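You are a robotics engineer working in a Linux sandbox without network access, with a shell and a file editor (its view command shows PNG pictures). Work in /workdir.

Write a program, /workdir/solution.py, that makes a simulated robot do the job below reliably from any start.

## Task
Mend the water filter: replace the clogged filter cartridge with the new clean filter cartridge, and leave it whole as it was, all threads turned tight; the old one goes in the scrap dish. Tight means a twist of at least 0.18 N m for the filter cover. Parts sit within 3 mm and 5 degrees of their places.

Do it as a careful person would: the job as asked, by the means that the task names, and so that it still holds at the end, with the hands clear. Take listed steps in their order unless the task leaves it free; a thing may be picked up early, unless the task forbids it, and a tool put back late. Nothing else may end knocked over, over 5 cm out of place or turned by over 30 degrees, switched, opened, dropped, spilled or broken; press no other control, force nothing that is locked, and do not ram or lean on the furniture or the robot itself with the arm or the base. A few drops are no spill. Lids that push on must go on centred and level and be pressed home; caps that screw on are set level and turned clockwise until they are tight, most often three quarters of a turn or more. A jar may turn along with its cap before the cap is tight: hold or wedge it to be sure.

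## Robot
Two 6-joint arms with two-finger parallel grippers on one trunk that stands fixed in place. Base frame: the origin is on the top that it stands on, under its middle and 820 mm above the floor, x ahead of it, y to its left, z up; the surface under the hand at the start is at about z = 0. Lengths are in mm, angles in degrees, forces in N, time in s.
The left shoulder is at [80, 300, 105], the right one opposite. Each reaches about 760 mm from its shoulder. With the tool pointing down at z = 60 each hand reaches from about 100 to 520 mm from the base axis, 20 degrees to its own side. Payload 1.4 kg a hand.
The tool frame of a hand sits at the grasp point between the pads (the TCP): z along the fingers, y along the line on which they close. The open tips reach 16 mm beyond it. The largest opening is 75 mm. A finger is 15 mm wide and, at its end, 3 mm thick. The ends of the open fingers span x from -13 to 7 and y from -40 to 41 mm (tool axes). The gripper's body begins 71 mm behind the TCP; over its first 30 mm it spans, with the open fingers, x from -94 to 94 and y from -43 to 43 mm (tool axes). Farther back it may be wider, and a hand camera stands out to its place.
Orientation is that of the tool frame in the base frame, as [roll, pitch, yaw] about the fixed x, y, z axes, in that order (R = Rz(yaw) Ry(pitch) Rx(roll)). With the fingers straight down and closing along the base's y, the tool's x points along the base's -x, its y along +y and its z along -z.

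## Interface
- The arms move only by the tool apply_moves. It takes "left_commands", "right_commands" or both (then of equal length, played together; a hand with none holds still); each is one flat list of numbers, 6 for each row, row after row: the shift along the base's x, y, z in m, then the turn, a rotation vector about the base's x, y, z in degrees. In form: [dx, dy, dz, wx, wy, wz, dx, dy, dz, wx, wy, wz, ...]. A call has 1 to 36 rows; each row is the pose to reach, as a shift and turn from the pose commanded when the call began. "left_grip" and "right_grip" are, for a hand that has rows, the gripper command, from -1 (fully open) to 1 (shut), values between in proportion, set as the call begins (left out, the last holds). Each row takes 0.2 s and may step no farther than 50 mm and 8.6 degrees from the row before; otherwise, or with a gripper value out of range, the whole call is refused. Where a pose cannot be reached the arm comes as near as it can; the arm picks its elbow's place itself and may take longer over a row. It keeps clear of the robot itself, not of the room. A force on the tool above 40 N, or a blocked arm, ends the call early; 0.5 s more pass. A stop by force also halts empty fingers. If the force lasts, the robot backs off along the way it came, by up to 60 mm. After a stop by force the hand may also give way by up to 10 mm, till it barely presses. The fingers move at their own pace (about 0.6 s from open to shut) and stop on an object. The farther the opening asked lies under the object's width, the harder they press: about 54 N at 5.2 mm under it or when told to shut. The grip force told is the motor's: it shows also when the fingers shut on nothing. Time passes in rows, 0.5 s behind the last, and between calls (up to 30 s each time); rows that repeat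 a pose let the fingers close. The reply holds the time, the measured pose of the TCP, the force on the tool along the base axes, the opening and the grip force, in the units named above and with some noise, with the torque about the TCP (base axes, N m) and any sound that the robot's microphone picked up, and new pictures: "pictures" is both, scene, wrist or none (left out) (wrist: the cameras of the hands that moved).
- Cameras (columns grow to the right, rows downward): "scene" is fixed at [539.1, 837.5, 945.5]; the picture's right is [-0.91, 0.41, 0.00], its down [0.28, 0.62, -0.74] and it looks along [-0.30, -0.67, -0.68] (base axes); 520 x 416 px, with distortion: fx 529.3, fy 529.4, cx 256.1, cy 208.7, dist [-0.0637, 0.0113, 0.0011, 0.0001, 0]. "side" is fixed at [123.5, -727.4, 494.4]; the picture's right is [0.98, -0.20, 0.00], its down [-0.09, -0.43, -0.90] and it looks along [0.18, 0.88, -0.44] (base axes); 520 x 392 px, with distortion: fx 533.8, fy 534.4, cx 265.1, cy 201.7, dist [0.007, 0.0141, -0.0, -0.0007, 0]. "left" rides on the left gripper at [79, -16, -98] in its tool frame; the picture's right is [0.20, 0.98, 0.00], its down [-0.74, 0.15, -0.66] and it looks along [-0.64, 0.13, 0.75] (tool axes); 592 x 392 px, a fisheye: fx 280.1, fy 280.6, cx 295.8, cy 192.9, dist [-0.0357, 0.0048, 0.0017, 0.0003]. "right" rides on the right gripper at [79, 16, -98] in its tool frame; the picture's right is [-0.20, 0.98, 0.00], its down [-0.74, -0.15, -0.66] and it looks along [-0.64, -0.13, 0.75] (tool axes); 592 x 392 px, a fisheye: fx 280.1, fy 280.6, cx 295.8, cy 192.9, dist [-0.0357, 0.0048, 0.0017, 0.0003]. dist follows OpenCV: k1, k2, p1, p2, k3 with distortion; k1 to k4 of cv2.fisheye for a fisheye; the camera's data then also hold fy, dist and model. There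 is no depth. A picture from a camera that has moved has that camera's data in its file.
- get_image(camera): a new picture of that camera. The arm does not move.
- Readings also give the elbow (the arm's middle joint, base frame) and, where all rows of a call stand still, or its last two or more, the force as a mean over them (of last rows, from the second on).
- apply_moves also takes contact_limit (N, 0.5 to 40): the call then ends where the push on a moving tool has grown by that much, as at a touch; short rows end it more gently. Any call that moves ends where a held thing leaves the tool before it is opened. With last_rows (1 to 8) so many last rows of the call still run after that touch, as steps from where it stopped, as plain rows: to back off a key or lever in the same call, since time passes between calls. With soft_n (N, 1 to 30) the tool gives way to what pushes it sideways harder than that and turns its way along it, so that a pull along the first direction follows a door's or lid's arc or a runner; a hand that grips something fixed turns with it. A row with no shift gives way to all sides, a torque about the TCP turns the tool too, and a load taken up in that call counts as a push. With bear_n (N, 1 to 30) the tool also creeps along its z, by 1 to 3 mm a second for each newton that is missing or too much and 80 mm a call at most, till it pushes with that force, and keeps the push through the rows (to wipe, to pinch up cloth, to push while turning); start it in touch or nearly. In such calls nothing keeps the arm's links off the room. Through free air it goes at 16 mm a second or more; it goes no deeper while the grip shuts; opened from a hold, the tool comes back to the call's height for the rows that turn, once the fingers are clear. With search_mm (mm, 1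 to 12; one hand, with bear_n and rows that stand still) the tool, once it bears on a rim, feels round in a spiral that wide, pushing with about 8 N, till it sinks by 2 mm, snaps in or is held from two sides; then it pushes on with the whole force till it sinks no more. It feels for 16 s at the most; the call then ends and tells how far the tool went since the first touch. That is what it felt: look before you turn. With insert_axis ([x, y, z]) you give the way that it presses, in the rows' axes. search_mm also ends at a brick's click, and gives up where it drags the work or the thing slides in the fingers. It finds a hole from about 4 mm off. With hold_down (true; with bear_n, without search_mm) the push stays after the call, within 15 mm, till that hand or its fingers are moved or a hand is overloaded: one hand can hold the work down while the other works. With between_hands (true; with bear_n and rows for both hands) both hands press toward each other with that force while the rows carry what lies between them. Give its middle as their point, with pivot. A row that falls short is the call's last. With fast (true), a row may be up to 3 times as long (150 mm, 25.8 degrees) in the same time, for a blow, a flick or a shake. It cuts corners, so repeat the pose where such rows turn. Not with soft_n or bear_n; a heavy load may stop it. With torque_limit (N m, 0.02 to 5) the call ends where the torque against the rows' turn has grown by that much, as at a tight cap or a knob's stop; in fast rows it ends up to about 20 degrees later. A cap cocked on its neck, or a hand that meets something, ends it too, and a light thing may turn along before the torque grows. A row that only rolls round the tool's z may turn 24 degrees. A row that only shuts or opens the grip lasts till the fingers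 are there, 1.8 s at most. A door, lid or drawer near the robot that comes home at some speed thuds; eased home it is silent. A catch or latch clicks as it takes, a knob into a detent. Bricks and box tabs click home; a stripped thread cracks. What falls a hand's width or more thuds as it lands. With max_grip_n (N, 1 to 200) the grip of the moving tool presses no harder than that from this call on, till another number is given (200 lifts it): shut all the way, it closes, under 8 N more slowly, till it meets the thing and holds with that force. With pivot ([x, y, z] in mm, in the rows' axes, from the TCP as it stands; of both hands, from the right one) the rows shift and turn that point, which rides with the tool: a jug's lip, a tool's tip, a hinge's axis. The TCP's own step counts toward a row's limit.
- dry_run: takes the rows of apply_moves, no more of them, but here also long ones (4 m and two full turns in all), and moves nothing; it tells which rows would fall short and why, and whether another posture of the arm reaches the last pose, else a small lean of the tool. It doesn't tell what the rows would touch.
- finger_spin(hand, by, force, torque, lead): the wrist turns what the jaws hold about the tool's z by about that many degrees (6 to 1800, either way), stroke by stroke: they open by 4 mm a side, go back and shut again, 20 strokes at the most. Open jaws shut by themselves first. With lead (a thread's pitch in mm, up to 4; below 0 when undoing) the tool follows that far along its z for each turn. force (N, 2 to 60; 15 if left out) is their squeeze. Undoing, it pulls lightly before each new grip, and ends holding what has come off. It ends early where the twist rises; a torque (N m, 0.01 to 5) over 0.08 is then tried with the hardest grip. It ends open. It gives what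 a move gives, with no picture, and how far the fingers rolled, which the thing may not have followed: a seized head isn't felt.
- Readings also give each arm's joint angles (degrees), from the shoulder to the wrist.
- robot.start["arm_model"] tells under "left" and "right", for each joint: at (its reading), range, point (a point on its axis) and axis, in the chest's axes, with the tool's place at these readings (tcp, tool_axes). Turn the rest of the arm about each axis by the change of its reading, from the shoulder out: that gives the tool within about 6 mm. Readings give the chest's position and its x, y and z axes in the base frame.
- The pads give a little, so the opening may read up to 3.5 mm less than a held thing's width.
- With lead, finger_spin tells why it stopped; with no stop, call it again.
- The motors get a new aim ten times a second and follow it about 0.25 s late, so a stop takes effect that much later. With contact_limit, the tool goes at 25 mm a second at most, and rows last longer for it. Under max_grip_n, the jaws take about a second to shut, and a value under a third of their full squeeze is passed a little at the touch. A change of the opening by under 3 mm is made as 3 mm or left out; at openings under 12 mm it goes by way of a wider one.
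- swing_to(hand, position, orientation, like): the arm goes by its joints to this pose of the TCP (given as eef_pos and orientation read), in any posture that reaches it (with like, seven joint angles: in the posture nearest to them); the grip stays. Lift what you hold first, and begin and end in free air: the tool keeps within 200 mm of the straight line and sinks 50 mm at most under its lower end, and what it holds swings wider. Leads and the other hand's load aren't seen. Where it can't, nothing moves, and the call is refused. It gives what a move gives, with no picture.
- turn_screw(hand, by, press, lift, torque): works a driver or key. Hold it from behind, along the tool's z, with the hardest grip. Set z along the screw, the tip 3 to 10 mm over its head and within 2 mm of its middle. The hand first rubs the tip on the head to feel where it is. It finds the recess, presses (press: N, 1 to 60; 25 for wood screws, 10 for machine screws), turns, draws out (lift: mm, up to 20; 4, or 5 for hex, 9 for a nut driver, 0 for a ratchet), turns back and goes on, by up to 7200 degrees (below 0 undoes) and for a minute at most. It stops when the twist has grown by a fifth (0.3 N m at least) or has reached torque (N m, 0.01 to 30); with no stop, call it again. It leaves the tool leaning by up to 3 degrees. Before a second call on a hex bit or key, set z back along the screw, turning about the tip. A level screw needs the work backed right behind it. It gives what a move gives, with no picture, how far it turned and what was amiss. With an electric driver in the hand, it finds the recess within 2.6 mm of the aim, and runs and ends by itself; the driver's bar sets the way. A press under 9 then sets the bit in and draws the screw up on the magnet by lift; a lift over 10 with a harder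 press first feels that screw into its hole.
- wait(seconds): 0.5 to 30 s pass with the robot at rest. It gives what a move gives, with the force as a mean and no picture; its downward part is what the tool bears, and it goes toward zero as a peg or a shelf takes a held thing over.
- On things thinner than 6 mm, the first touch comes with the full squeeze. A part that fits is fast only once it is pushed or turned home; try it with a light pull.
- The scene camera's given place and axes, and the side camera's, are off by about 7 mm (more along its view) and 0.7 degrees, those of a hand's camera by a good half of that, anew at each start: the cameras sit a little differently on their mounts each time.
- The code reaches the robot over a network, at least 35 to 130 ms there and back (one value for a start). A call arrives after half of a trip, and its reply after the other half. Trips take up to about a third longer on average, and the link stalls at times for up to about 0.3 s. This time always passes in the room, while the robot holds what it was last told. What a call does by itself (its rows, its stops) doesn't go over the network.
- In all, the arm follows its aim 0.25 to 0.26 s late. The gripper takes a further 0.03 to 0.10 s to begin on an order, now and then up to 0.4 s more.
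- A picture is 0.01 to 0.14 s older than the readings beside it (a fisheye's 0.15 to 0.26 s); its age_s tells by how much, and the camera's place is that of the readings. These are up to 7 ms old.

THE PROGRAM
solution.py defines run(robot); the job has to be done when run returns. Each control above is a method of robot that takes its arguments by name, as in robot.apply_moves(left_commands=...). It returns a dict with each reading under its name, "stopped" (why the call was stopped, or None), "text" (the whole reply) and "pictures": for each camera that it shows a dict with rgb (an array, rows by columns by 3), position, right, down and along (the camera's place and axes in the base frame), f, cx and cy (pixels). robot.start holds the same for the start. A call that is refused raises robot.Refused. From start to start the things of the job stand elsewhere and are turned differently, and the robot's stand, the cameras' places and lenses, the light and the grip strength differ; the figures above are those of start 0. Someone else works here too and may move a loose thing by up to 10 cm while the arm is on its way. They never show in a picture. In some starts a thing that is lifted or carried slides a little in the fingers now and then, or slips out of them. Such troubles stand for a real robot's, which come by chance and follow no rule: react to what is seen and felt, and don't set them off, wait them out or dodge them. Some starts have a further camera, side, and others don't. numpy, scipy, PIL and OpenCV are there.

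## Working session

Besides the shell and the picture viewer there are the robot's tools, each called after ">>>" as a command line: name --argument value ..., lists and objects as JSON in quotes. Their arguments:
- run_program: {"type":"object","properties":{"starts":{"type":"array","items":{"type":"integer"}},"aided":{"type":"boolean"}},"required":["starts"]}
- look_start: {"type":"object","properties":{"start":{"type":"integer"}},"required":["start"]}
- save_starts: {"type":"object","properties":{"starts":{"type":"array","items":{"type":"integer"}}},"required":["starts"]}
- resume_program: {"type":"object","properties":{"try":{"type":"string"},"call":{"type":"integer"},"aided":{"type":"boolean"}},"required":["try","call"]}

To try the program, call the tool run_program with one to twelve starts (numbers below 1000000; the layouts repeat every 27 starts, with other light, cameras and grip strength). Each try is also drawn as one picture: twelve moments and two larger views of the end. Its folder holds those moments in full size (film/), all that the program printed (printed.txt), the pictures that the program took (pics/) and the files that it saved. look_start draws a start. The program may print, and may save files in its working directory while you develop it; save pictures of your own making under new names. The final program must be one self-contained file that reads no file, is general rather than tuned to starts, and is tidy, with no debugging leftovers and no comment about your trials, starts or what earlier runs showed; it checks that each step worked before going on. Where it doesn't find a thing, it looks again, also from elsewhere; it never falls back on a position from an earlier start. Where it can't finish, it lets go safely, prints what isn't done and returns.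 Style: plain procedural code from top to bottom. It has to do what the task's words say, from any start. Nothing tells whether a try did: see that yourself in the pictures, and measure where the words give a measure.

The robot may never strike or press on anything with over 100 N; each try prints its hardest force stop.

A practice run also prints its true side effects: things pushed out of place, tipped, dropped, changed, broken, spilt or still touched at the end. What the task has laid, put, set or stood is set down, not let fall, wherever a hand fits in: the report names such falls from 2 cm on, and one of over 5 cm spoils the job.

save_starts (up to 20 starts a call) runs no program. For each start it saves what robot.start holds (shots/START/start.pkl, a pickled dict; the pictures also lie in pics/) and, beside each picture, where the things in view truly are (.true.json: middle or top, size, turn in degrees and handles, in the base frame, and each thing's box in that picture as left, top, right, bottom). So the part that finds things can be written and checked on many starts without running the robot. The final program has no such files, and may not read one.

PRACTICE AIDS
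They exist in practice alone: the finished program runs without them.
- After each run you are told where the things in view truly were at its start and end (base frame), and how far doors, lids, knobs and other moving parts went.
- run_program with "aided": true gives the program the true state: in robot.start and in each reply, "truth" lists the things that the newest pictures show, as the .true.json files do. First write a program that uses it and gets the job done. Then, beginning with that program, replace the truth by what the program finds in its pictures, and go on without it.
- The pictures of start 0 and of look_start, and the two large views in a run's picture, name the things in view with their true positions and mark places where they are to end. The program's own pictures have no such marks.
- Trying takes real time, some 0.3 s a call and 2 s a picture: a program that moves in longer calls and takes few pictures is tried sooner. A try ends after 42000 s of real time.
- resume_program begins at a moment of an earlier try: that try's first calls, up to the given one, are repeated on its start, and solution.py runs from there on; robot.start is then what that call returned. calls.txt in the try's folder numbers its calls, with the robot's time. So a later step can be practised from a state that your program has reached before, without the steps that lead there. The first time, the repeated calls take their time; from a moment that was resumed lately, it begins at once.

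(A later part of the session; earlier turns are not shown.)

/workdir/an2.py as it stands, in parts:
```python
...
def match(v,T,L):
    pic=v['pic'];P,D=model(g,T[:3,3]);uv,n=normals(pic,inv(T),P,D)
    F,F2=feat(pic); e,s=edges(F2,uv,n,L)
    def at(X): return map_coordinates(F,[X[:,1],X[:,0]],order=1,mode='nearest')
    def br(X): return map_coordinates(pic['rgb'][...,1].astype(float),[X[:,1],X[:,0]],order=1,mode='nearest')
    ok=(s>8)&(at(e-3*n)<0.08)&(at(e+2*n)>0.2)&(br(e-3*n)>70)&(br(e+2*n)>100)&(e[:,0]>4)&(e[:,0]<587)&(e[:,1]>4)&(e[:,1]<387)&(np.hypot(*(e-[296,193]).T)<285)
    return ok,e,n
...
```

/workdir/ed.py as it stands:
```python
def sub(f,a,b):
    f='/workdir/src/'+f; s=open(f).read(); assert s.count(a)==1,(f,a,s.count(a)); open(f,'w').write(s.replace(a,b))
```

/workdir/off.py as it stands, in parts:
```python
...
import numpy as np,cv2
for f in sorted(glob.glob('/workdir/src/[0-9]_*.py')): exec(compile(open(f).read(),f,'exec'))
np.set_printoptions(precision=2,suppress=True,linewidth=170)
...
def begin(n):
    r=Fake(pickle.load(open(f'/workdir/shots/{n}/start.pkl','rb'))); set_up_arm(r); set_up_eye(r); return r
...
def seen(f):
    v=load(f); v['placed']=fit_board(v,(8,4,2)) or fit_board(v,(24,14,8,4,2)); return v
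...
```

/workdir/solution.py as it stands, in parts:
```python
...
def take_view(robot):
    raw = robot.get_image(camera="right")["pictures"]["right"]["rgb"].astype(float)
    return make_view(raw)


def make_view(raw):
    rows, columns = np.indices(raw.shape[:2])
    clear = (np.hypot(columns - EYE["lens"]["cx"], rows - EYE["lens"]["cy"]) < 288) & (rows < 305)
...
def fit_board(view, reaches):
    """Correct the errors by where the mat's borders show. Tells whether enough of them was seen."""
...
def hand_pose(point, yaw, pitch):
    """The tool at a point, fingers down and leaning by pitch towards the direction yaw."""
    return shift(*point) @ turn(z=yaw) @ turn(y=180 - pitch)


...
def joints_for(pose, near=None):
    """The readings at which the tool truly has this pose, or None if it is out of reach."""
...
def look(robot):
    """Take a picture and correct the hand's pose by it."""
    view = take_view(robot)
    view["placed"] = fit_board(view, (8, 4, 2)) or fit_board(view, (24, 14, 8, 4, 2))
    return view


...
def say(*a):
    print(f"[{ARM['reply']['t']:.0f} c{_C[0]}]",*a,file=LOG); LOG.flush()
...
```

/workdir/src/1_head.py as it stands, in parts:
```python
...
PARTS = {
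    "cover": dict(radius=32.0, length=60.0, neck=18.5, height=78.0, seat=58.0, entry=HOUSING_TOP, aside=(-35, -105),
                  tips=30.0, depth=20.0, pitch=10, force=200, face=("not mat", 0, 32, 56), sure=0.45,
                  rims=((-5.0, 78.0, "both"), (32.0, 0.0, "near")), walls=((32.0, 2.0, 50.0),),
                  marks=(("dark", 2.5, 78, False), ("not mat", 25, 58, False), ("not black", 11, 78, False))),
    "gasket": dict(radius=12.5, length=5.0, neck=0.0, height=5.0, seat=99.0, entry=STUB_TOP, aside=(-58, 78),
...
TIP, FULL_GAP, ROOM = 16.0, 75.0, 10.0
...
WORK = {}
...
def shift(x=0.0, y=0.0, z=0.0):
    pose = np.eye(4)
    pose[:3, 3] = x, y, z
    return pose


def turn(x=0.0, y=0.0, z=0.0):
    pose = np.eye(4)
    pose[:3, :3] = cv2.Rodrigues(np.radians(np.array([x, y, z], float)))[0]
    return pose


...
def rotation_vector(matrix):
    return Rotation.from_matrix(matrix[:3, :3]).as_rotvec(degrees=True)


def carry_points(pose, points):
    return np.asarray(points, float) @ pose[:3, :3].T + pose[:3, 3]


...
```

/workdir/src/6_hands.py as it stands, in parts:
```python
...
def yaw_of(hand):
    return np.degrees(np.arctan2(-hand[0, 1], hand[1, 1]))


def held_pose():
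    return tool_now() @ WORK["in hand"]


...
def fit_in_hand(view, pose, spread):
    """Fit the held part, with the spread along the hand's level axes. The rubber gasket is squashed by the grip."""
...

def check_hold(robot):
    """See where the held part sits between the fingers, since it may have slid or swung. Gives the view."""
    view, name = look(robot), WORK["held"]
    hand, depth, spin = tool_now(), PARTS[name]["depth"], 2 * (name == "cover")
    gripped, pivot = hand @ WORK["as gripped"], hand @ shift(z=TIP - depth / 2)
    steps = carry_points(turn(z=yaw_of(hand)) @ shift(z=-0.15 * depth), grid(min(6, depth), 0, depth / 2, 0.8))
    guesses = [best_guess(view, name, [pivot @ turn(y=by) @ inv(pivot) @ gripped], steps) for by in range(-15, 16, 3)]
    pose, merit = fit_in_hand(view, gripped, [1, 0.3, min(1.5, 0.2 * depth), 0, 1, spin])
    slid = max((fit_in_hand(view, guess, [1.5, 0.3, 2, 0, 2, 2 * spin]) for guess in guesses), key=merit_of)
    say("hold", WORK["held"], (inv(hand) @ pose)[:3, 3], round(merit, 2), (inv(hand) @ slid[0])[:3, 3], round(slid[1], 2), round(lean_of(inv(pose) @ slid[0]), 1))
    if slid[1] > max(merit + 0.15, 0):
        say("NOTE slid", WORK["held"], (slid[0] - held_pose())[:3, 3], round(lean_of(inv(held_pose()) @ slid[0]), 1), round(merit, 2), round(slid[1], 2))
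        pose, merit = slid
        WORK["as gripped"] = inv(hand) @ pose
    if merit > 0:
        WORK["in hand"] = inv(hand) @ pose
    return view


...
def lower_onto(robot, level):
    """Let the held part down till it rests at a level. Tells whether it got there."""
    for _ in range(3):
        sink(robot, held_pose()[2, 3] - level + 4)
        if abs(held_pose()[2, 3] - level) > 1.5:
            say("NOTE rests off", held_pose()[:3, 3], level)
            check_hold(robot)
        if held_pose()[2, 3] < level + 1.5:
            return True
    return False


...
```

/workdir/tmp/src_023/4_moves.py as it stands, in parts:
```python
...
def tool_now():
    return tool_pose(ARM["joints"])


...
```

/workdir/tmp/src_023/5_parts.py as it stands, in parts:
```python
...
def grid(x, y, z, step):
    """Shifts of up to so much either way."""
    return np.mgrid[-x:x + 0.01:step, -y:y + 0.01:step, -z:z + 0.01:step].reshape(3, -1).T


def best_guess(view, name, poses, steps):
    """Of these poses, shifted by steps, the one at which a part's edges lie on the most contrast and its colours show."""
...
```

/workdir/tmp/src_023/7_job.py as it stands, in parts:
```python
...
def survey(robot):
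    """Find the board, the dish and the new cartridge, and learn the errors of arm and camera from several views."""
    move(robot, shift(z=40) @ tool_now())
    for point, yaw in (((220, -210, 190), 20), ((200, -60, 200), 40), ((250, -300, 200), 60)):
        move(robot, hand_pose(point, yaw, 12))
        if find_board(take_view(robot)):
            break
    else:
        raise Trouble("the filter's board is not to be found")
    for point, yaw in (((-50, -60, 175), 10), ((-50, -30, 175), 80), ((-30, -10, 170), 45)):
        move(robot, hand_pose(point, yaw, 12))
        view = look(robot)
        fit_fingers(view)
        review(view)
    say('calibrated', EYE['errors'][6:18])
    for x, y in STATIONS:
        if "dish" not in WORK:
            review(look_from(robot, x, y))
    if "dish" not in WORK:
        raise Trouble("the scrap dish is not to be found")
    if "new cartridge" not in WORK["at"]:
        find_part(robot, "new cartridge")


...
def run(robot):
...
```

View /workdir/tmp/v.png

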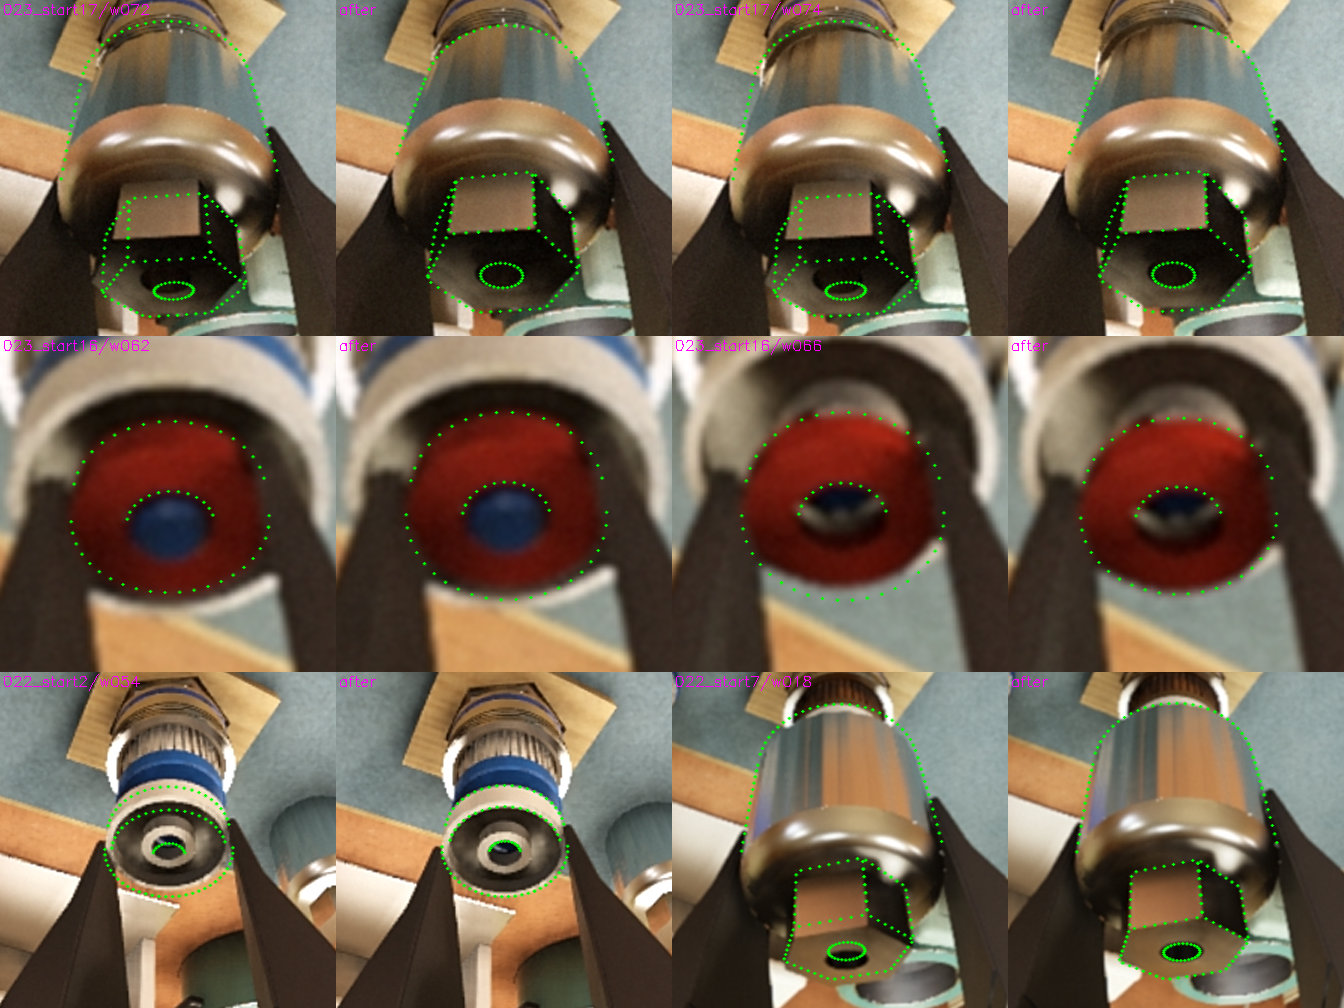

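```bash
cd /workdir && cat > t20.py <<'EOF'
from off import *
for f in sys.argv[1:]:
    view=seen(f'runs/{f}.pkl'); name=WORK['held']
    hand, depth, spin = tool_now(), PARTS[name]["depth"], 2 * (name == "cover")
    gripped, pivot = hand @ WORK["as gripped"], hand @ shift(z=TIP - depth / 2)
    steps = carry_points(turn(z=yaw_of(hand)) @ shift(z=-0.15 * depth), grid(min(6, depth), 0, depth / 2, 0.8))
    for by in range(-15,16,3):
        g=best_guess(view, name, [pivot @ turn(y=by) @ inv(pivot) @ gripped@turn(z=s) for s in (-5,0,5)], steps)
        o=[]
        for sp in ([1.5, 0.3, 2, 0, 2, 2 * spin],[1.5,.6,2,1.5,2,2*spin]):
            p,m=fit_in_hand(view,g,sp); p2,m2=fit_in_hand(view,p,sp); d=inv(pivot)@p2@inv(gripped)@pivot; o+=[round(m,2),round(m2,2),d[:3,3].round(1),rotation_vector(d).round(1)]
        print(by,*o)
EOF
python3 t20.py 023_start17/w072 023_start17/w079; grep -v "  follow" runs/023_start17/log.txt | sed -n '/view 69 /,/view 80 /p' | cut -c1-130
```

```text
-15 -0.12 -0.06 [ 1.1  0.3 -4.2] [ -0.1 -12.6  -4.3] -0.05 0.13 [ 1.2  0.1 -2.1] [-1.4 -9.8 -1.9]
-12 0.08 0.13 [ 1.7  0.7 -2.6] [ -0.7 -10.   -5.9] 0.13 0.16 [ 1.2  0.1 -1.9] [-1.6 -9.6 -1.8]
-9 0.08 0.14 [ 1.7  0.7 -2.6] [ -0.7 -10.   -5.9] 0.18 0.16 [ 1.2  0.1 -1.8] [-1.6 -9.5 -1.8]
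-6 -0.05 0.12 [ 1.7  0.7 -2.5] [-0.7 -9.9 -5.8] 0.14 0.18 [ 1.   0.1 -1.5] [-1.6 -9.3 -1.9]
-3 -0.07 -0.05 [ 5.  -0.4 -3. ] [-0.1 -3.7 -2.2] -0.07 -0.05 [ 5.  -0.4 -2.9] [-0.5 -3.7 -1.1]
0 -0.14 -0.12 [-0.9  0.3 -9.1] [-1.4 -0.6 -7.4] -0.14 -0.11 [-0.8  0.3 -9.1] [-1.2 -0.7 -7.6]
3 -0.16 -0.14 [-2.8  0.3 -7.6] [-1.7  3.  -8.5] -0.18 -0.15 [-3.   0.2 -7.4] [-1.8  3.1 -8.2]
6 -0.15 -0.12 [-4.3 -0.1 -6.2] [0.7 6.6 4.6] -0.15 -0.15 [-4.4  0.1 -6.2] [0.7 6.5 3.4]
9 -0.18 -0.17 [-3.7  0.2 -6.9] [-1.5  6.4 -7.8] -0.18 -0.14 [-3.8  0.2 -6.8] [-2.   6.1 -9. ]
12 -0.19 -0.2 [-6.1  0.5 -5.6] [-0.2 11.7 -1.9] -0.21 -0.21 [-5.5  0.4 -6.2] [ 0.4 11.2 -0.8]
15 -0.2 -0.14 [-6.   0.2 -6.1] [-1.7 13.7 -8.2] -0.17 -0.18 [-6.2  0.4 -6. ] [-0.5 14.  -4.5]
-15 -0.04 0.2 [ 0.6  0.  -1.5] [-0.3 -4.3 -3.7] 0.02 0.1 [-0.8  0.3 -0.8] [-1.1 -5.6 -3.5]
-12 -0.01 0.25 [ 0.8  0.1 -1.6] [-0.4 -3.8 -3.9] 0.0 0.25 [ 0.7  0.2 -1.5] [-0.7 -3.7 -3.5]
-9 0.27 0.23 [ 1.   0.1 -1.7] [-0.5 -3.4 -3.8] 0.26 0.25 [ 0.9  0.2 -1.5] [-0.7 -3.4 -3.5]
-6 0.24 0.23 [ 1.   0.1 -1.7] [-0.5 -3.4 -3.7] 0.25 0.25 [ 0.9  0.2 -1.5] [-0.7 -3.4 -3.5]
-3 0.23 0.23 [ 1.   0.1 -1.6] [-0.5 -3.4 -3.7] 0.24 0.24 [ 0.9  0.2 -1.5] [-0.7 -3.4 -3.5]
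0 0.1 0.25 [ 1.1  0.1 -1.7] [-0.6 -3.3 -3.6] 0.13 0.16 [ 1.8  0.1 -2. ] [-0.4 -2.8 -3.2]
3 -0.07 -0.07 [ 4.5  0.  -1.2] [-0.6  1.5 -2.1] -0.03 -0.07 [ 5.1 -0.2 -1.4] [-0.3  2.3 -1.9]
6 -0.07 -0.07 [ 5.4  0.6 -3.8] [-0.9  2.1 -3.9] -0.03 -0.03 [ 6.  -0.4 -4.2] [ 1.2  2.6 -3.5]
9 -0.12 -0.13 [ 6.  -0.2  0.1] [-1.   8.2 -1.5] -0.12 -0.11 [ 6.  -0.9  0.5] [-0.1  9.5 -0.1]
12 -0.18 -0.16 [ 4.5 -0.  -2. ] [-1.3 10.8 -3. ] -0.16 -0.11 [ 5.8 -1.  -3. ] [ 1.6 11.  -5. ]
15 -0.17 -0.16 [-2.5 -0.5 13.2] [-1.5 14.2 -7.1] -0.15 -0.13 [-2.5  0.2 12.8] [-2.8 13.4 -7. ]
[619 c416] view 69 by note_grip tool [ -28.8 -104.1   59.8] gap 62.9 clean:[306, -95, 68]t0 mesh strainer:[307, -94, 95]t0 gasket:
[619 c416] gripped cover 62.9 [ 7.07 -0.34 47.31] 0.08
[622 c419] view 70 by check_hold tool [ -29.7 -106.5  166. ] gap 62.9 clean:[306, -95, 68]t0 mesh strainer:[307, -94, 95]t0 gasket
[622 c419] hold cover [ 7.31 -0.17 46.36] 0.25 [ 7.31 -0.17 46.32] 0.24 0.0
[626 c422] view 71 by check_hold tool [ -1.8  -2.  163.8] gap 62.9 clean:[306, -95, 68]t0 cover:[306, -97, 155]t1 clogged:[280, 17
[626 c422] hold cover [ 7.24 -0.19 46.39] 0.28 [ 7.25 -0.19 46.37] 0.29 0.0
[626 c422] miss [-1.06 -3.55 47.77] 2.2388438097117316
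[629 c425] view 72 by check_hold tool [ -3.6  -2.  118.7] gap 62.7 clean:[306, -96, 68]t0 cover:[304, -96, 110]t10 clogged:[280, 1
[629 c425] hold cover [ 6.28 -0.16 47.54] -0.26 [ 9.52 -0.07 39.09] -0.15 13.5
[629 c425] miss [-2.76 -1.66  2.58] 0.346776433571054
[629 c425]    trim [-2.76 -1.66  2.58] [ True  True  True] [-0.22 -0.02 -0.08]
[633 c427]    trim [-0.68 -0.95  1.49] [False  True False] [-0.13 -0.1  -0.1 ]
[636 c429]    trim [-0.58 -0.72  1.68] [False  True False] [-0.13 -0.17 -0.1 ]
[638 c431]    trim [0.48 0.47 1.47] [False False False] [-0.13 -0.14 -0.1 ]
[638 c432] view 73 by check_hold tool [ -0.8  -0.5 117.3] gap 62.7 clean:[307, -94, 68]t0 cover:[306, -93, 109]t11 clogged:[280, 1
[638 c432] hold cover [ 5.9  -0.26 47.4 ] -0.17 [12.29 -0.3  38.96] -0.17 12.8
[638 c432] miss [-0.3   1.69  1.67] 0.8664658018157647
[638 c432]    trim [-0.3   1.69  1.67] [False  True  True] [-0.13 -0.14 -0.1 ]
[642 c434]    trim [-0.77  0.07  1.69] [False  True  True] [-0.13 -0.18 -0.05]
[644 c436]    trim [-0.61 -0.08  1.69] [False  True False] [-0.13 -0.22 -0.02]
[647 c438]    trim [-0.31  1.    1.58] [False False  True] [-0.13 -0.21 -0.02]
[650 c440]    trim [0.33 0.36 2.09] [False False False] [-0.13 -0.21 -0.02]
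[650 c441] view 74 by check_hold tool [ -1.   -0.5 117.9] gap 62.7 clean:[307, -94, 68]t0 cover:[306, -93, 109]t11 clogged:[280, 1
[650 c441] hold cover [ 5.4  -0.3  47.18] -0.16 [11.11 -0.23 39.22] -0.18 13.0
[650 c441] miss [-0.64  1.36  1.69] 0.7525181472098569
[650 c441]    trim [-0.64  1.36  1.69] [False False  True] [-0.13 -0.21 -0.02]
[654 c443]    trim [-0.08  0.86  1.69] [False False  True] [-0.13 -0.21  0.03]
[656 c445]    trim [0.63 0.11 1.4 ] [False False False] [-0.13 -0.21  0.  ]
[656 c446] view 75 by check_hold tool [ -0.9  -0.6 117.2] gap 62.7 clean:[307, -94, 68]t0 cover:[307, -95, 109]t11 clogged:[280, 1
[656 c446] hold cover [ 5.65 -0.29 47.13] -0.19 [12.05 -0.62 39.04] -0.19 13.2
[656 c446] miss [ 0.86 -0.19  1.49] 1.0211635836849737
[660 c448] sunk to [ 3.3   4.68 65.72] [-1.9, -1.4, 8.3]
[660 c449] view 76 by check_hold tool [  1.6   3.3 112.6] gap 62.6 clean:[307, -94, 68]t0 cover:[310, -91, 105]t5 clogged:[280, 17
[660 c449] hold cover [ 5.29 -0.16 46.48] 0.07 [ 7.93 -0.58 44.75] 0.04 0.3
[660 c449] NOTE not in cover [ 5.51  5.86 67.05]
[663 c451] miss [ 2.55  3.21 -0.41] 2.7631099269375654
[666 c454] view 77 by check_hold tool [ -3.   -2.  112.2] gap 62.6 clean:[307, -94, 68]t0 cover:[304, -96, 103]t1 clogged:[280, 17
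[666 c454] hold cover [ 5.49 -0.14 46.38] 0.06 [ 6.91 -0.42 45.36] -0.05 0.1
[666 c454] miss [-3.61 -1.67 -4.2 ] 1.1195067676542363
[666 c454]    trim [-3.61 -1.67 -4.2 ] [ True  True  True] [-0.13 -0.21  0.  ]
[669 c456]    trim [-0.44  0.73 -3.84] [ True  True  True] [-0.35 -0.16  0.07]
[672 c458]    trim [ 0.99  1.42 -1.36] [False  True False] [-0.43 -0.05  0.1 ]
[675 c460]    trim [-0.75  0.36 -1.25] [False False  True] [-0.43 -0.06  0.1 ]
[678 c462]    trim [ 0.26 -0.36 -1.24] [False False False] [-0.43 -0.06  0.07]
[678 c463] view 78 by check_hold tool [ -0.6  -0.4 114.4] gap 62.6 clean:[307, -94, 68]t0 cover:[307, -95, 106]t2 clogged:[280, 17
[678 c463] hold cover [ 5.61 -0.11 46.35] 0.04 [ 5.59 -0.15 46.15] 0.06 0.3
[678 c463] miss [ 0.12 -0.94 -1.48] 0.5242462755693116
[678 c463]    trim [ 0.12 -0.94 -1.48] [False False  True] [-0.43 -0.06  0.07]
[681 c465]    trim [ 0.22 -1.04 -1.48] [False False  True] [-0.43 -0.06 -0.  ]
[684 c467]    trim [ 0.01 -0.75 -1.48] [False False False] [-0.43 -0.06 -0.05]
[684 c468] view 79 by check_hold tool [ -0.6  -0.8 114.1] gap 62.6 clean:[307, -94, 68]t0 cover:[307, -95, 106]t2 clogged:[280, 17
[684 c468] hold cover [ 5.62 -0.14 46.39] 0.03 [ 5.68 -0.23 46.08] 0.05 0.4
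[684 c468] miss [ 0.15 -0.98 -1.52] 0.528201010208623
[684 c468]    trim [ 0.15 -0.98 -1.52] [False False  True] [-0.43 -0.06 -0.05]
[687 c470]    trim [-0.07 -0.8  -1.53] [False False  True] [-0.43 -0.06 -0.09]
[690 c472]    trim [-0.17 -0.7  -1.53] [False False False] [-0.43 -0.06 -0.12]
[690 c473] view 80 by check_hold tool [ -0.8  -0.8 114.1] gap 62.6 clean:[307, -94, 68]t0 cover:[307, -95, 106]t2 clogged:[280, 17
```

```bash
cd /workdir && python3 - <<'EOF'
from ed import sub
sub('6_hands.py','[1.5, 0.3, 2, 0, 2, 2 * spin]','[1.5, 0.5, 2, 0.7 * spin, 2, 2 * spin]')
sub('6_hands.py','''        check_hold(robot)
        if held_pose()[2, 3] < entry - 3:
''','''        if held_pose()[2, 3] > seat + 2:
            check_hold(robot)
        if held_pose()[2, 3] < entry - 3:
''')
sub('6_hands.py','if held_pose()[2, 3] < level + 1.5:','if held_pose()[2, 3] < level + 2.5:')
sub('6_hands.py','if abs(held_pose()[2, 3] - level) > 1.5:','if abs(held_pose()[2, 3] - level) > 2.5:')
EOF
grep -h "sunk to" runs/02[23]_start*/log.txt | sed 's/.*sunk to//' | awk '{gsub(/[\[\],]/," "); print $3,$6}' | sort -n | awk '{printf "%s/%s  ",$1,$2}'; echo; grep -h "rests off" runs/02[23]_start*/log.txt | cut -c1-100
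```

```text
47.44/-1.1  49.28/-0.5  49.44/0.0  49.97/0.9  50.04/-0.2  50.28/0.2  50.67/0.2  50.7/0.2  50.77/0.5  51.17/0.8  51.45/-0.3  51.72/0.8  51.77/0.6  57.4/3.0  57.81/3.9  57.83/3.3  57.92/3.7  58.1/4.2  58.3/3.0  58.31/3.7  58.36/4.5  58.37/2.9  58.38/3.1  58.41/2.1  58.61/4.7  58.67/3.7  65.72/8.3  90.66/0.5  90.68/0.9  91.74/0.4  92.04/1.3  92.17/0.7  92.91/-0.6  92.91/0.7  93.25/0.2  93.33/0.6  93.51/0.8  94.29/0.9  94.65/-0.5  94.65/0.3  97.82/2.7  97.85/4.3  97.93/3.5  97.97/4.9  97.98/5.0  98.19/2.3  98.28/2.1  98.4/1.3  98.46/4.2  98.58/2.9  98.6/4.9  98.8/2.3  98.85/3.4  98.85/3.7  
[358 c210] NOTE rests off [36.77 55.97 19.55] 12.0
[361 c213] NOTE rests off [36.52 56.85 20.51] 12.0
[365 c216] NOTE rests off [36.26 56.98 20.03] 12.0
[398 c233] NOTE rests off [-42.5  266.66  13.69] 16.0
[387 c229] NOTE rests off [-37.66 270.65  14.46] 16.0
[537 c356] NOTE rests off [-0.46 -0.67 88.02] 90.0
[394 c239] NOTE rests off [-42.61 268.69  14.32] 16.0
[571 c379] NOTE rests off [ -1.81  -1.18 100.77] 99.0
[574 c382] NOTE rests off [ -2.02  -1.46 101.23] 99.0
[577 c385] NOTE rests off [ -2.   -1.6 101.3] 99.0
[383 c231] NOTE rests off [-43.56 267.56  14.47] 16.0
[254 c124] NOTE rests off [ -28.61 -105.63   13.74] 12.0
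[257 c127] NOTE rests off [ -27.83 -106.81   13.73] 12.0
[260 c130] NOTE rests off [ -27.71 -106.74   13.8 ] 12.0
[380 c229] NOTE rests off [-42.96 267.77  14.01] 16.0
```

```bash
cd /workdir && python3 - <<'EOF'
from off import *
begin(0)
for p,y in (((220,-210,190),20),((200,-60,200),40),((270,-140,185),55),((280,-150,190),30)):
    print(joints_for(hand_pose(p,y,12)))
from ed import sub
sub('7_job.py','((250, -300, 200), 60)','((270, -140, 185), 55)')
EOF
cat > final.py <<'EOF'
# builds the stripped solution.py
import glob,re,subprocess
s=''.join(open(f).read() for f in sorted(glob.glob('/workdir/src/[0-9]_*.py')))
s='\n'.join(l for l in s.split('\n') if not re.match(r'\s*(say\(|view\["(debug|share|score)"\] =)',l))
s=s.replace('''    return make_view(raw)


def make_view(raw):
''','')
s=s.replace('''    view["placed"] = fit_board(view, (8, 4, 2)) or fit_board(view, (24, 14, 8, 4, 2))
''','''    if not fit_board(view, (8, 4, 2)):
        fit_board(view, (24, 14, 8, 4, 2))
''')
s=re.sub(r'\n+(# -{20})',r'\n\n\n\1',s).rstrip()+'\n'
open('/workdir/solution.py','w').write(s); compile(s,'s','exec')
print(len(s.split('\n')),'lines; longest',max(map(len,s.split('\n'))))
print(subprocess.run('python3 -m pyflakes /workdir/solution.py',shell=True,capture_output=True,text=True).stdout)
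assert 'say(' not in s
EOF
python3 final.py
```

```text
[ 28.94 -18.34 103.94  82.55  91.85   8.75]
[59.18  2.28 84.06 82.32 93.92 18.79]
[ 37.85  -1.67  91.57  78.62  86.49 -16.8 ]
[34.16 -0.96 89.74 79.26 90.86  4.06]
1205 lines; longest 122
```

>>> run_program --starts '[23,777,912,1398]'

```text
start 23: the program ran to its end; ended at 774 s after 485 calls; force stops 0; side effects: none; picture: runs/028_start23/film.png
truly, at the start (base frame, mm): clean filter cartridge middle [366.0, -126.0, 50.0], turned -85.0 degrees; filter cover middle [307.0, -22.0, 88.0], turned -85.0 degrees; filter scrap top [240.0, 245.0, 16.0], turned -85.0 degrees; roller heater switch middle [425.0, 337.0, 28.0], turned to -0.0 degrees (shut 0.0, open 50.0); rechargeable cell middle [411.0, -339.0, 8.0], turned -65.0 degrees; curling wand switch middle [306.0, -347.0, 44.0], turned to -0.0 degrees (shut 0.0, open 50.0); wax heat dial middle [411.0, 185.0, 40.0], turned to 0.0 degrees (shut 0.0, open 140.0); roller heater lid middle [487.0, 418.0, 102.0], turned to -0.0 degrees (shut 0.0, open 95.0); wax warmer middle [498.0, 193.0, 38.0], turned -85.0 degrees; curling wand middle [320.0, -446.0, 18.0], turned -85.0 degrees; sprung minus contact middle [536.0, -336.0, 24.0], slid to -0.0 (shut 0.0, open 4.0); roller heater middle [488.0, 418.0, 35.0], turned -85.0 degrees; curling wand cord middle [562.0, -240.0, 49.0]; battery charger middle [548.0, -335.0, 14.0], turned -85.0 degrees; hair dryer switch middle [312.0, 450.0, 48.0], turned to -0.0 degrees (shut 0.0, open 50.0); scrap dish middle [240.0, 245.0, 22.0], turned -85.0 degrees
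truly, at the end (base frame, mm): clean filter cartridge middle [306.0, -22.0, 68.0], turned -73.0 degrees; filter cover middle [306.0, -23.0, 88.0], turned 77.0 degrees; clogged filter cartridge middle [238.0, 241.0, 54.0], turned -48.0 degrees; filter scrap top [239.0, 245.0, 16.0], turned -85.0 degrees; hair dryer switch middle [312.0, 450.0, 48.0], turned to -0.0 degrees (shut 0.0, open 50.0); curling wand switch middle [306.0, -347.0, 44.0], turned to -0.0 degrees (shut 0.0, open 50.0); hair dryer middle [298.0, 416.0, 36.0], turned -85.0 degrees; roller heater lid middle [487.0, 418.0, 102.0], turned to -0.0 degrees (shut 0.0, open 95.0); hot roller middle [314.0, 507.0, 30.0], turned 95.0 degrees; roller heater switch middle [425.0, 337.0, 28.0], turned to -0.0 degrees (shut 0.0, open 50.0); curling wand middle [320.0, -446.0, 18.0], turned -85.0 degrees; scrap dish middle [239.0, 245.0, 22.0], turned -85.0 degrees; rechargeable cell middle [411.0, -339.0, 8.0], turned -65.0 degrees; roller heater middle [488.0, 418.0, 35.0], turned -85.0 degrees; wax heat dial middle [411.0, 185.0, 40.0], turned to 0.0 degrees (shut 0.0, open 140.0); cleaner start button middle [380.0, 604.0, 25.0], slid to -0.0 (shut 0.0, open 3.0)
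truly, parts that move: roller heater switch turns from 0 (shut) to 50 (open) degrees: -0 at the start, -0 to -0 on the way, -0 at the end; curling wand switch turns from 0 (shut) to 50 (open) degrees: -0 at the start, -0 to -0 on the way, -0 at the end; wax heat dial turns from 0 (shut) to 140 (open) degrees: 0 at the start, 0 to 0 on the way, 0 at the end; roller heater lid turns from 0 (shut) to 95 (open) degrees: -0 at the start, -0 to -0 on the way, -0 at the end; sprung minus contact slides from 0 (shut) to 4 (open) mm: -0 at the start, -0 to -0 on the way, -0 at the end; hair dryer switch turns from 0 (shut) to 50 (open) degrees: -0 at the start, -0 to -0 on the way, -0 at the end; lavender oil bottle pump slides from 0 (shut) to 14 (open) mm: -0 at the start, -0 to -0 on the way, -0 at the end; cleaner start button slides from 0 (shut) to 3 (open) mm: -0 at the start, -0 to -0 on the way, -0 at the end
Done: the new cartridge is in, the cover is tight, and the old cartridge is in the dish.

start 777: the program ran to its end; ended at 794 s after 507 calls; force stops 0; side effects: none; picture: runs/028_start777/film.png
truly, at the start (base frame, mm): clean filter cartridge middle [340.0, -240.0, 50.0], turned -96.0 degrees; filter cover middle [302.0, -128.0, 88.0], turned -96.0 degrees; filter scrap top [290.0, 148.0, 16.0], turned -96.0 degrees; hair dryer switch middle [402.0, 334.0, 48.0], turned to -0.0 degrees (shut 0.0, open 50.0); hair dryer middle [381.0, 303.0, 36.0], turned -96.0 degrees; hot roller middle [415.0, 390.0, 30.0], turned 84.0 degrees; nail lamp button middle [533.0, -222.0, 109.0], slid to -0.0 (shut 0.0, open 3.0); roller heater switch middle [489.0, 201.0, 28.0], turned to -0.0 degrees (shut 0.0, open 50.0); curling wand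 cord middle [509.0, -392.0, 49.0]; roller heater lid middle [567.0, 267.0, 102.0], turned to -0.0 degrees (shut 0.0, open 95.0); toothbrush charger middle [524.0, -347.0, 17.0], turned -96.0 degrees; roller heater middle [568.0, 267.0, 35.0], turned -96.0 degrees; scrap dish middle [290.0, 148.0, 22.0], turned -96.0 degrees; nail lamp middle [519.0, -165.0, 53.0], turned -96.0 degrees; rechargeable cell middle [341.0, -458.0, 8.0], turned -76.0 degrees; water filter housing middle [302.0, -128.0, 38.0], turned -96.0 degrees
truly, at the end (base frame, mm): clean filter cartridge middle [301.0, -128.0, 68.0], turned -79.0 degrees; filter cover middle [302.0, -128.0, 88.0], turned 78.0 degrees; clogged filter cartridge middle [288.0, 147.0, 54.0], turned -62.0 degrees; filter scrap top [290.0, 148.0, 16.0], turned -96.0 degrees; hair dryer middle [381.0, 303.0, 36.0], turned -96.0 degrees; hair dryer switch middle [402.0, 334.0, 48.0], turned to -0.0 degrees (shut 0.0, open 50.0); hot roller middle [415.0, 390.0, 30.0], turned 84.0 degrees; water filter housing middle [302.0, -128.0, 38.0], turned -99.0 degrees; curling wand switch middle [236.0, -445.0, 44.0], turned to -0.0 degrees (shut 0.0, open 50.0); cleaner start button middle [499.0, 471.0, 25.0], slid to -0.0 (shut 0.0, open 3.0); rechargeable cell middle [341.0, -458.0, 8.0], turned -76.0 degrees; water filter work board middle [305.0, -55.0, 15.0], turned -96.0 degrees; nail lamp button middle [533.0, -222.0, 109.0], slid to -0.0 (shut 0.0, open 3.0); curling wand middle [230.0, -545.0, 18.0], turned -96.0 degrees; roller heater lid middle [567.0, 267.0, 102.0], turned to -0.0 degrees (shut 0.0, open 95.0); scrap dish middle [290.0, 148.0, 22.0], turned -96.0 degrees
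truly, parts that move: hair dryer switch turns from 0 (shut) to 50 (open) degrees: -0 at the start, -0 to -0 on the way, -0 at the end; nail lamp button slides from 0 (shut) to 3 (open) mm: -0 at the start, -0 to -0 on the way, -0 at the end; roller heater switch turns from 0 (shut) to 50 (open) degrees: -0 at the start, -0 to -0 on the way, -0 at the end; roller heater lid turns from 0 (shut) to 95 (open) degrees: -0 at the start, -0 to -0 on the way, -0 at the end; sprung minus contact slides from 0 (shut) to 4 (open) mm: -0 at the start, -0 to -0 on the way, -0 at the end; curling wand switch turns from 0 (shut) to 50 (open) degrees: -0 at the start, -0 to -0 on the way, -0 at the end; cleaner start button slides from 0 (shut) to 3 (open) mm: -0 at the start, -0 to -0 on the way, -0 at the end; ultrasonic cleaner lid turns from 0 (shut) to 100 (open) degrees: -0 at the start, -0 to -0 on the way, -0 at the end
The gasket slipped out of the fingers.
The old cartridge slipped out of the fingers.
Done: the new cartridge is in, the cover is tight, and the old cartridge is in the dish.

start 912: the program ran to its end; ended at 770 s after 496 calls; force stops 0; side effects: none; picture: runs/028_start912/film.png
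truly, at the start (base frame, mm): clean filter cartridge middle [340.0, -240.0, 50.0], turned -96.0 degrees; filter cover middle [302.0, -128.0, 88.0], turned -96.0 degrees; filter scrap top [290.0, 148.0, 16.0], turned -96.0 degrees; hair dryer switch middle [402.0, 334.0, 48.0], turned to -0.0 degrees (shut 0.0, open 50.0); hair dryer middle [381.0, 303.0, 36.0], turned -96.0 degrees; hot roller middle [415.0, 390.0, 30.0], turned 84.0 degrees; roller heater switch middle [489.0, 201.0, 28.0], turned to -0.0 degrees (shut 0.0, open 50.0); curling wand cord middle [509.0, -392.0, 49.0]; roller heater lid middle [567.0, 267.0, 102.0], turned to -0.0 degrees (shut 0.0, open 95.0); toothbrush charger middle [524.0, -347.0, 17.0], turned -96.0 degrees; roller heater middle [568.0, 267.0, 35.0], turned -96.0 degrees; scrap dish middle [290.0, 148.0, 22.0], turned -96.0 degrees; nail lamp middle [519.0, -165.0, 53.0], turned -96.0 degrees; rechargeable cell middle [341.0, -458.0, 8.0], turned -76.0 degrees; water filter housing middle [302.0, -128.0, 38.0], turned -96.0 degrees; sprung minus contact middle [463.0, -481.0, 24.0], slid to -0.0 (shut 0.0, open 4.0)
truly, at the end (base frame, mm): clean filter cartridge middle [301.0, -128.0, 68.0], turned -78.0 degrees; filter cover middle [302.0, -128.0, 88.0], turned 52.0 degrees; clogged filter cartridge middle [288.0, 143.0, 54.0], turned -55.0 degrees; filter scrap top [290.0, 148.0, 16.0], turned -96.0 degrees; hair dryer middle [381.0, 303.0, 36.0], turned -96.0 degrees; hair dryer switch middle [402.0, 334.0, 48.0], turned to -0.0 degrees (shut 0.0, open 50.0); hot roller middle [415.0, 390.0, 30.0], turned 84.0 degrees; water filter housing middle [302.0, -128.0, 38.0], turned -99.0 degrees; curling wand switch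 middle [236.0, -445.0, 44.0], turned to -0.0 degrees (shut 0.0, open 50.0); cleaner start button middle [499.0, 471.0, 25.0], slid to -0.0 (shut 0.0, open 3.0); rechargeable cell middle [341.0, -458.0, 8.0], turned -76.0 degrees; nail lamp button middle [533.0, -222.0, 109.0], slid to -0.0 (shut 0.0, open 3.0); water filter work board middle [305.0, -56.0, 15.0], turned -96.0 degrees; curling wand middle [230.0, -545.0, 18.0], turned -96.0 degrees; roller heater lid middle [567.0, 267.0, 102.0], turned to -0.0 degrees (shut 0.0, open 95.0); scrap dish middle [290.0, 148.0, 22.0], turned -96.0 degrees
truly, parts that move: hair dryer switch turns from 0 (shut) to 50 (open) degrees: -0 at the start, -0 to -0 on the way, -0 at the end; roller heater switch turns from 0 (shut) to 50 (open) degrees: -0 at the start, -0 to -0 on the way, -0 at the end; roller heater lid turns from 0 (shut) to 95 (open) degrees: -0 at the start, -0 to -0 on the way, -0 at the end; sprung minus contact slides from 0 (shut) to 4 (open) mm: -0 at the start, -0 to -0 on the way, -0 at the end; curling wand switch turns from 0 (shut) to 50 (open) degrees: -0 at the start, -0 to -0 on the way, -0 at the end; cleaner start button slides from 0 (shut) to 3 (open) mm: -0 at the start, -0 to -0 on the way, -0 at the end; ultrasonic cleaner lid turns from 0 (shut) to 100 (open) degrees: -0 at the start, -0 to -0 on the way, -0 at the end; nail lamp button slides from 0 (shut) to 3 (open) mm: -0 at the start, -0 to -0 on the way, -0 at the end
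Done: the new cartridge is in, the cover is tight, and the old cartridge is in the dish.

start 1398: the program ran to its end; ended at 779 s after 493 calls; force stops 0; side effects: none; picture: runs/028_start1398/film.png
truly, at the start (base frame, mm): clean filter cartridge middle [340.0, -240.0, 50.0], turned -96.0 degrees; filter cover middle [302.0, -128.0, 88.0], turned -96.0 degrees; filter scrap top [290.0, 148.0, 16.0], turned -96.0 degrees; hair dryer switch middle [402.0, 334.0, 48.0], turned to -0.0 degrees (shut 0.0, open 50.0); hair dryer middle [381.0, 303.0, 36.0], turned -96.0 degrees; hot roller middle [415.0, 390.0, 30.0], turned 84.0 degrees; nail lamp button middle [533.0, -222.0, 109.0], slid to -0.0 (shut 0.0, open 3.0); roller heater switch middle [489.0, 201.0, 28.0], turned to -0.0 degrees (shut 0.0, open 50.0); curling wand cord middle [509.0, -392.0, 49.0]; roller heater lid middle [567.0, 267.0, 102.0], turned to -0.0 degrees (shut 0.0, open 95.0); toothbrush charger middle [524.0, -347.0, 17.0], turned -96.0 degrees; roller heater middle [568.0, 267.0, 35.0], turned -96.0 degrees; scrap dish middle [290.0, 148.0, 22.0], turned -96.0 degrees; nail lamp middle [519.0, -165.0, 53.0], turned -96.0 degrees; rechargeable cell middle [341.0, -458.0, 8.0], turned -76.0 degrees; water filter housing middle [302.0, -128.0, 38.0], turned -96.0 degrees
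truly, at the end (base frame, mm): clean filter cartridge middle [301.0, -128.0, 68.0], turned -75.0 degrees; filter cover middle [302.0, -128.0, 88.0], turned 68.0 degrees; clogged filter cartridge middle [287.0, 145.0, 54.0], turned -55.0 degrees; filter scrap top [290.0, 148.0, 16.0], turned -96.0 degrees; hair dryer middle [381.0, 303.0, 36.0], turned -96.0 degrees; hair dryer switch middle [402.0, 334.0, 48.0], turned to -0.0 degrees (shut 0.0, open 50.0); hot roller middle [415.0, 390.0, 30.0], turned 84.0 degrees; water filter housing middle [302.0, -128.0, 38.0], turned -99.0 degrees; curling wand switch middle [236.0, -445.0, 44.0], turned to -0.0 degrees (shut 0.0, open 50.0); cleaner start button middle [499.0, 471.0, 25.0], slid to -0.0 (shut 0.0, open 3.0); rechargeable cell middle [341.0, -458.0, 8.0], turned -76.0 degrees; nail lamp button middle [533.0, -222.0, 109.0], slid to -0.0 (shut 0.0, open 3.0); water filter work board middle [305.0, -55.0, 15.0], turned -96.0 degrees; curling wand middle [230.0, -545.0, 18.0], turned -96.0 degrees; roller heater lid middle [567.0, 267.0, 102.0], turned to -0.0 degrees (shut 0.0, open 95.0); scrap dish middle [290.0, 148.0, 22.0], turned -96.0 degrees
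truly, parts that move: hair dryer switch turns from 0 (shut) to 50 (open) degrees: -0 at the start, -0 to -0 on the way, -0 at the end; nail lamp button slides from 0 (shut) to 3 (open) mm: -0 at the start, -0 to -0 on the way, -0 at the end; roller heater switch turns from 0 (shut) to 50 (open) degrees: -0 at the start, -0 to -0 on the way, -0 at the end; roller heater lid turns from 0 (shut) to 95 (open) degrees: -0 at the start, -0 to -0 on the way, -0 at the end; sprung minus contact slides from 0 (shut) to 4 (open) mm: -0 at the start, -0 to -0 on the way, -0 at the end; curling wand switch turns from 0 (shut) to 50 (open) degrees: -0 at the start, -0 to -0 on the way, -0 at the end; cleaner start button slides from 0 (shut) to 3 (open) mm: -0 at the start, -0 to -0 on the way, -0 at the end; ultrasonic cleaner lid turns from 0 (shut) to 100 (open) degrees: -0 at the start, -0 to -0 on the way, -0 at the end
Done: the new cartridge is in, the cover is tight, and the old cartridge is in the dish.
```

```bash
cd /workdir && cp solution.py tmp/solution_028.py && cp -r src tmp/src_028 && ls runs/028_start777 runs/028_start777/pics | head -20; grep -n "left the tool" runs/028_start777/*.txt | head
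```

```text
runs/028_start777:
calls.txt
film
film.png
pics
printed.txt
solution.py

runs/028_start777/pics:
000_left.json
000_left.png
000_right.json
000_right.png
000_scene.json
000_scene.png
000_side.json
000_side.png
007_right.json
007_right.png
011_right.json
```

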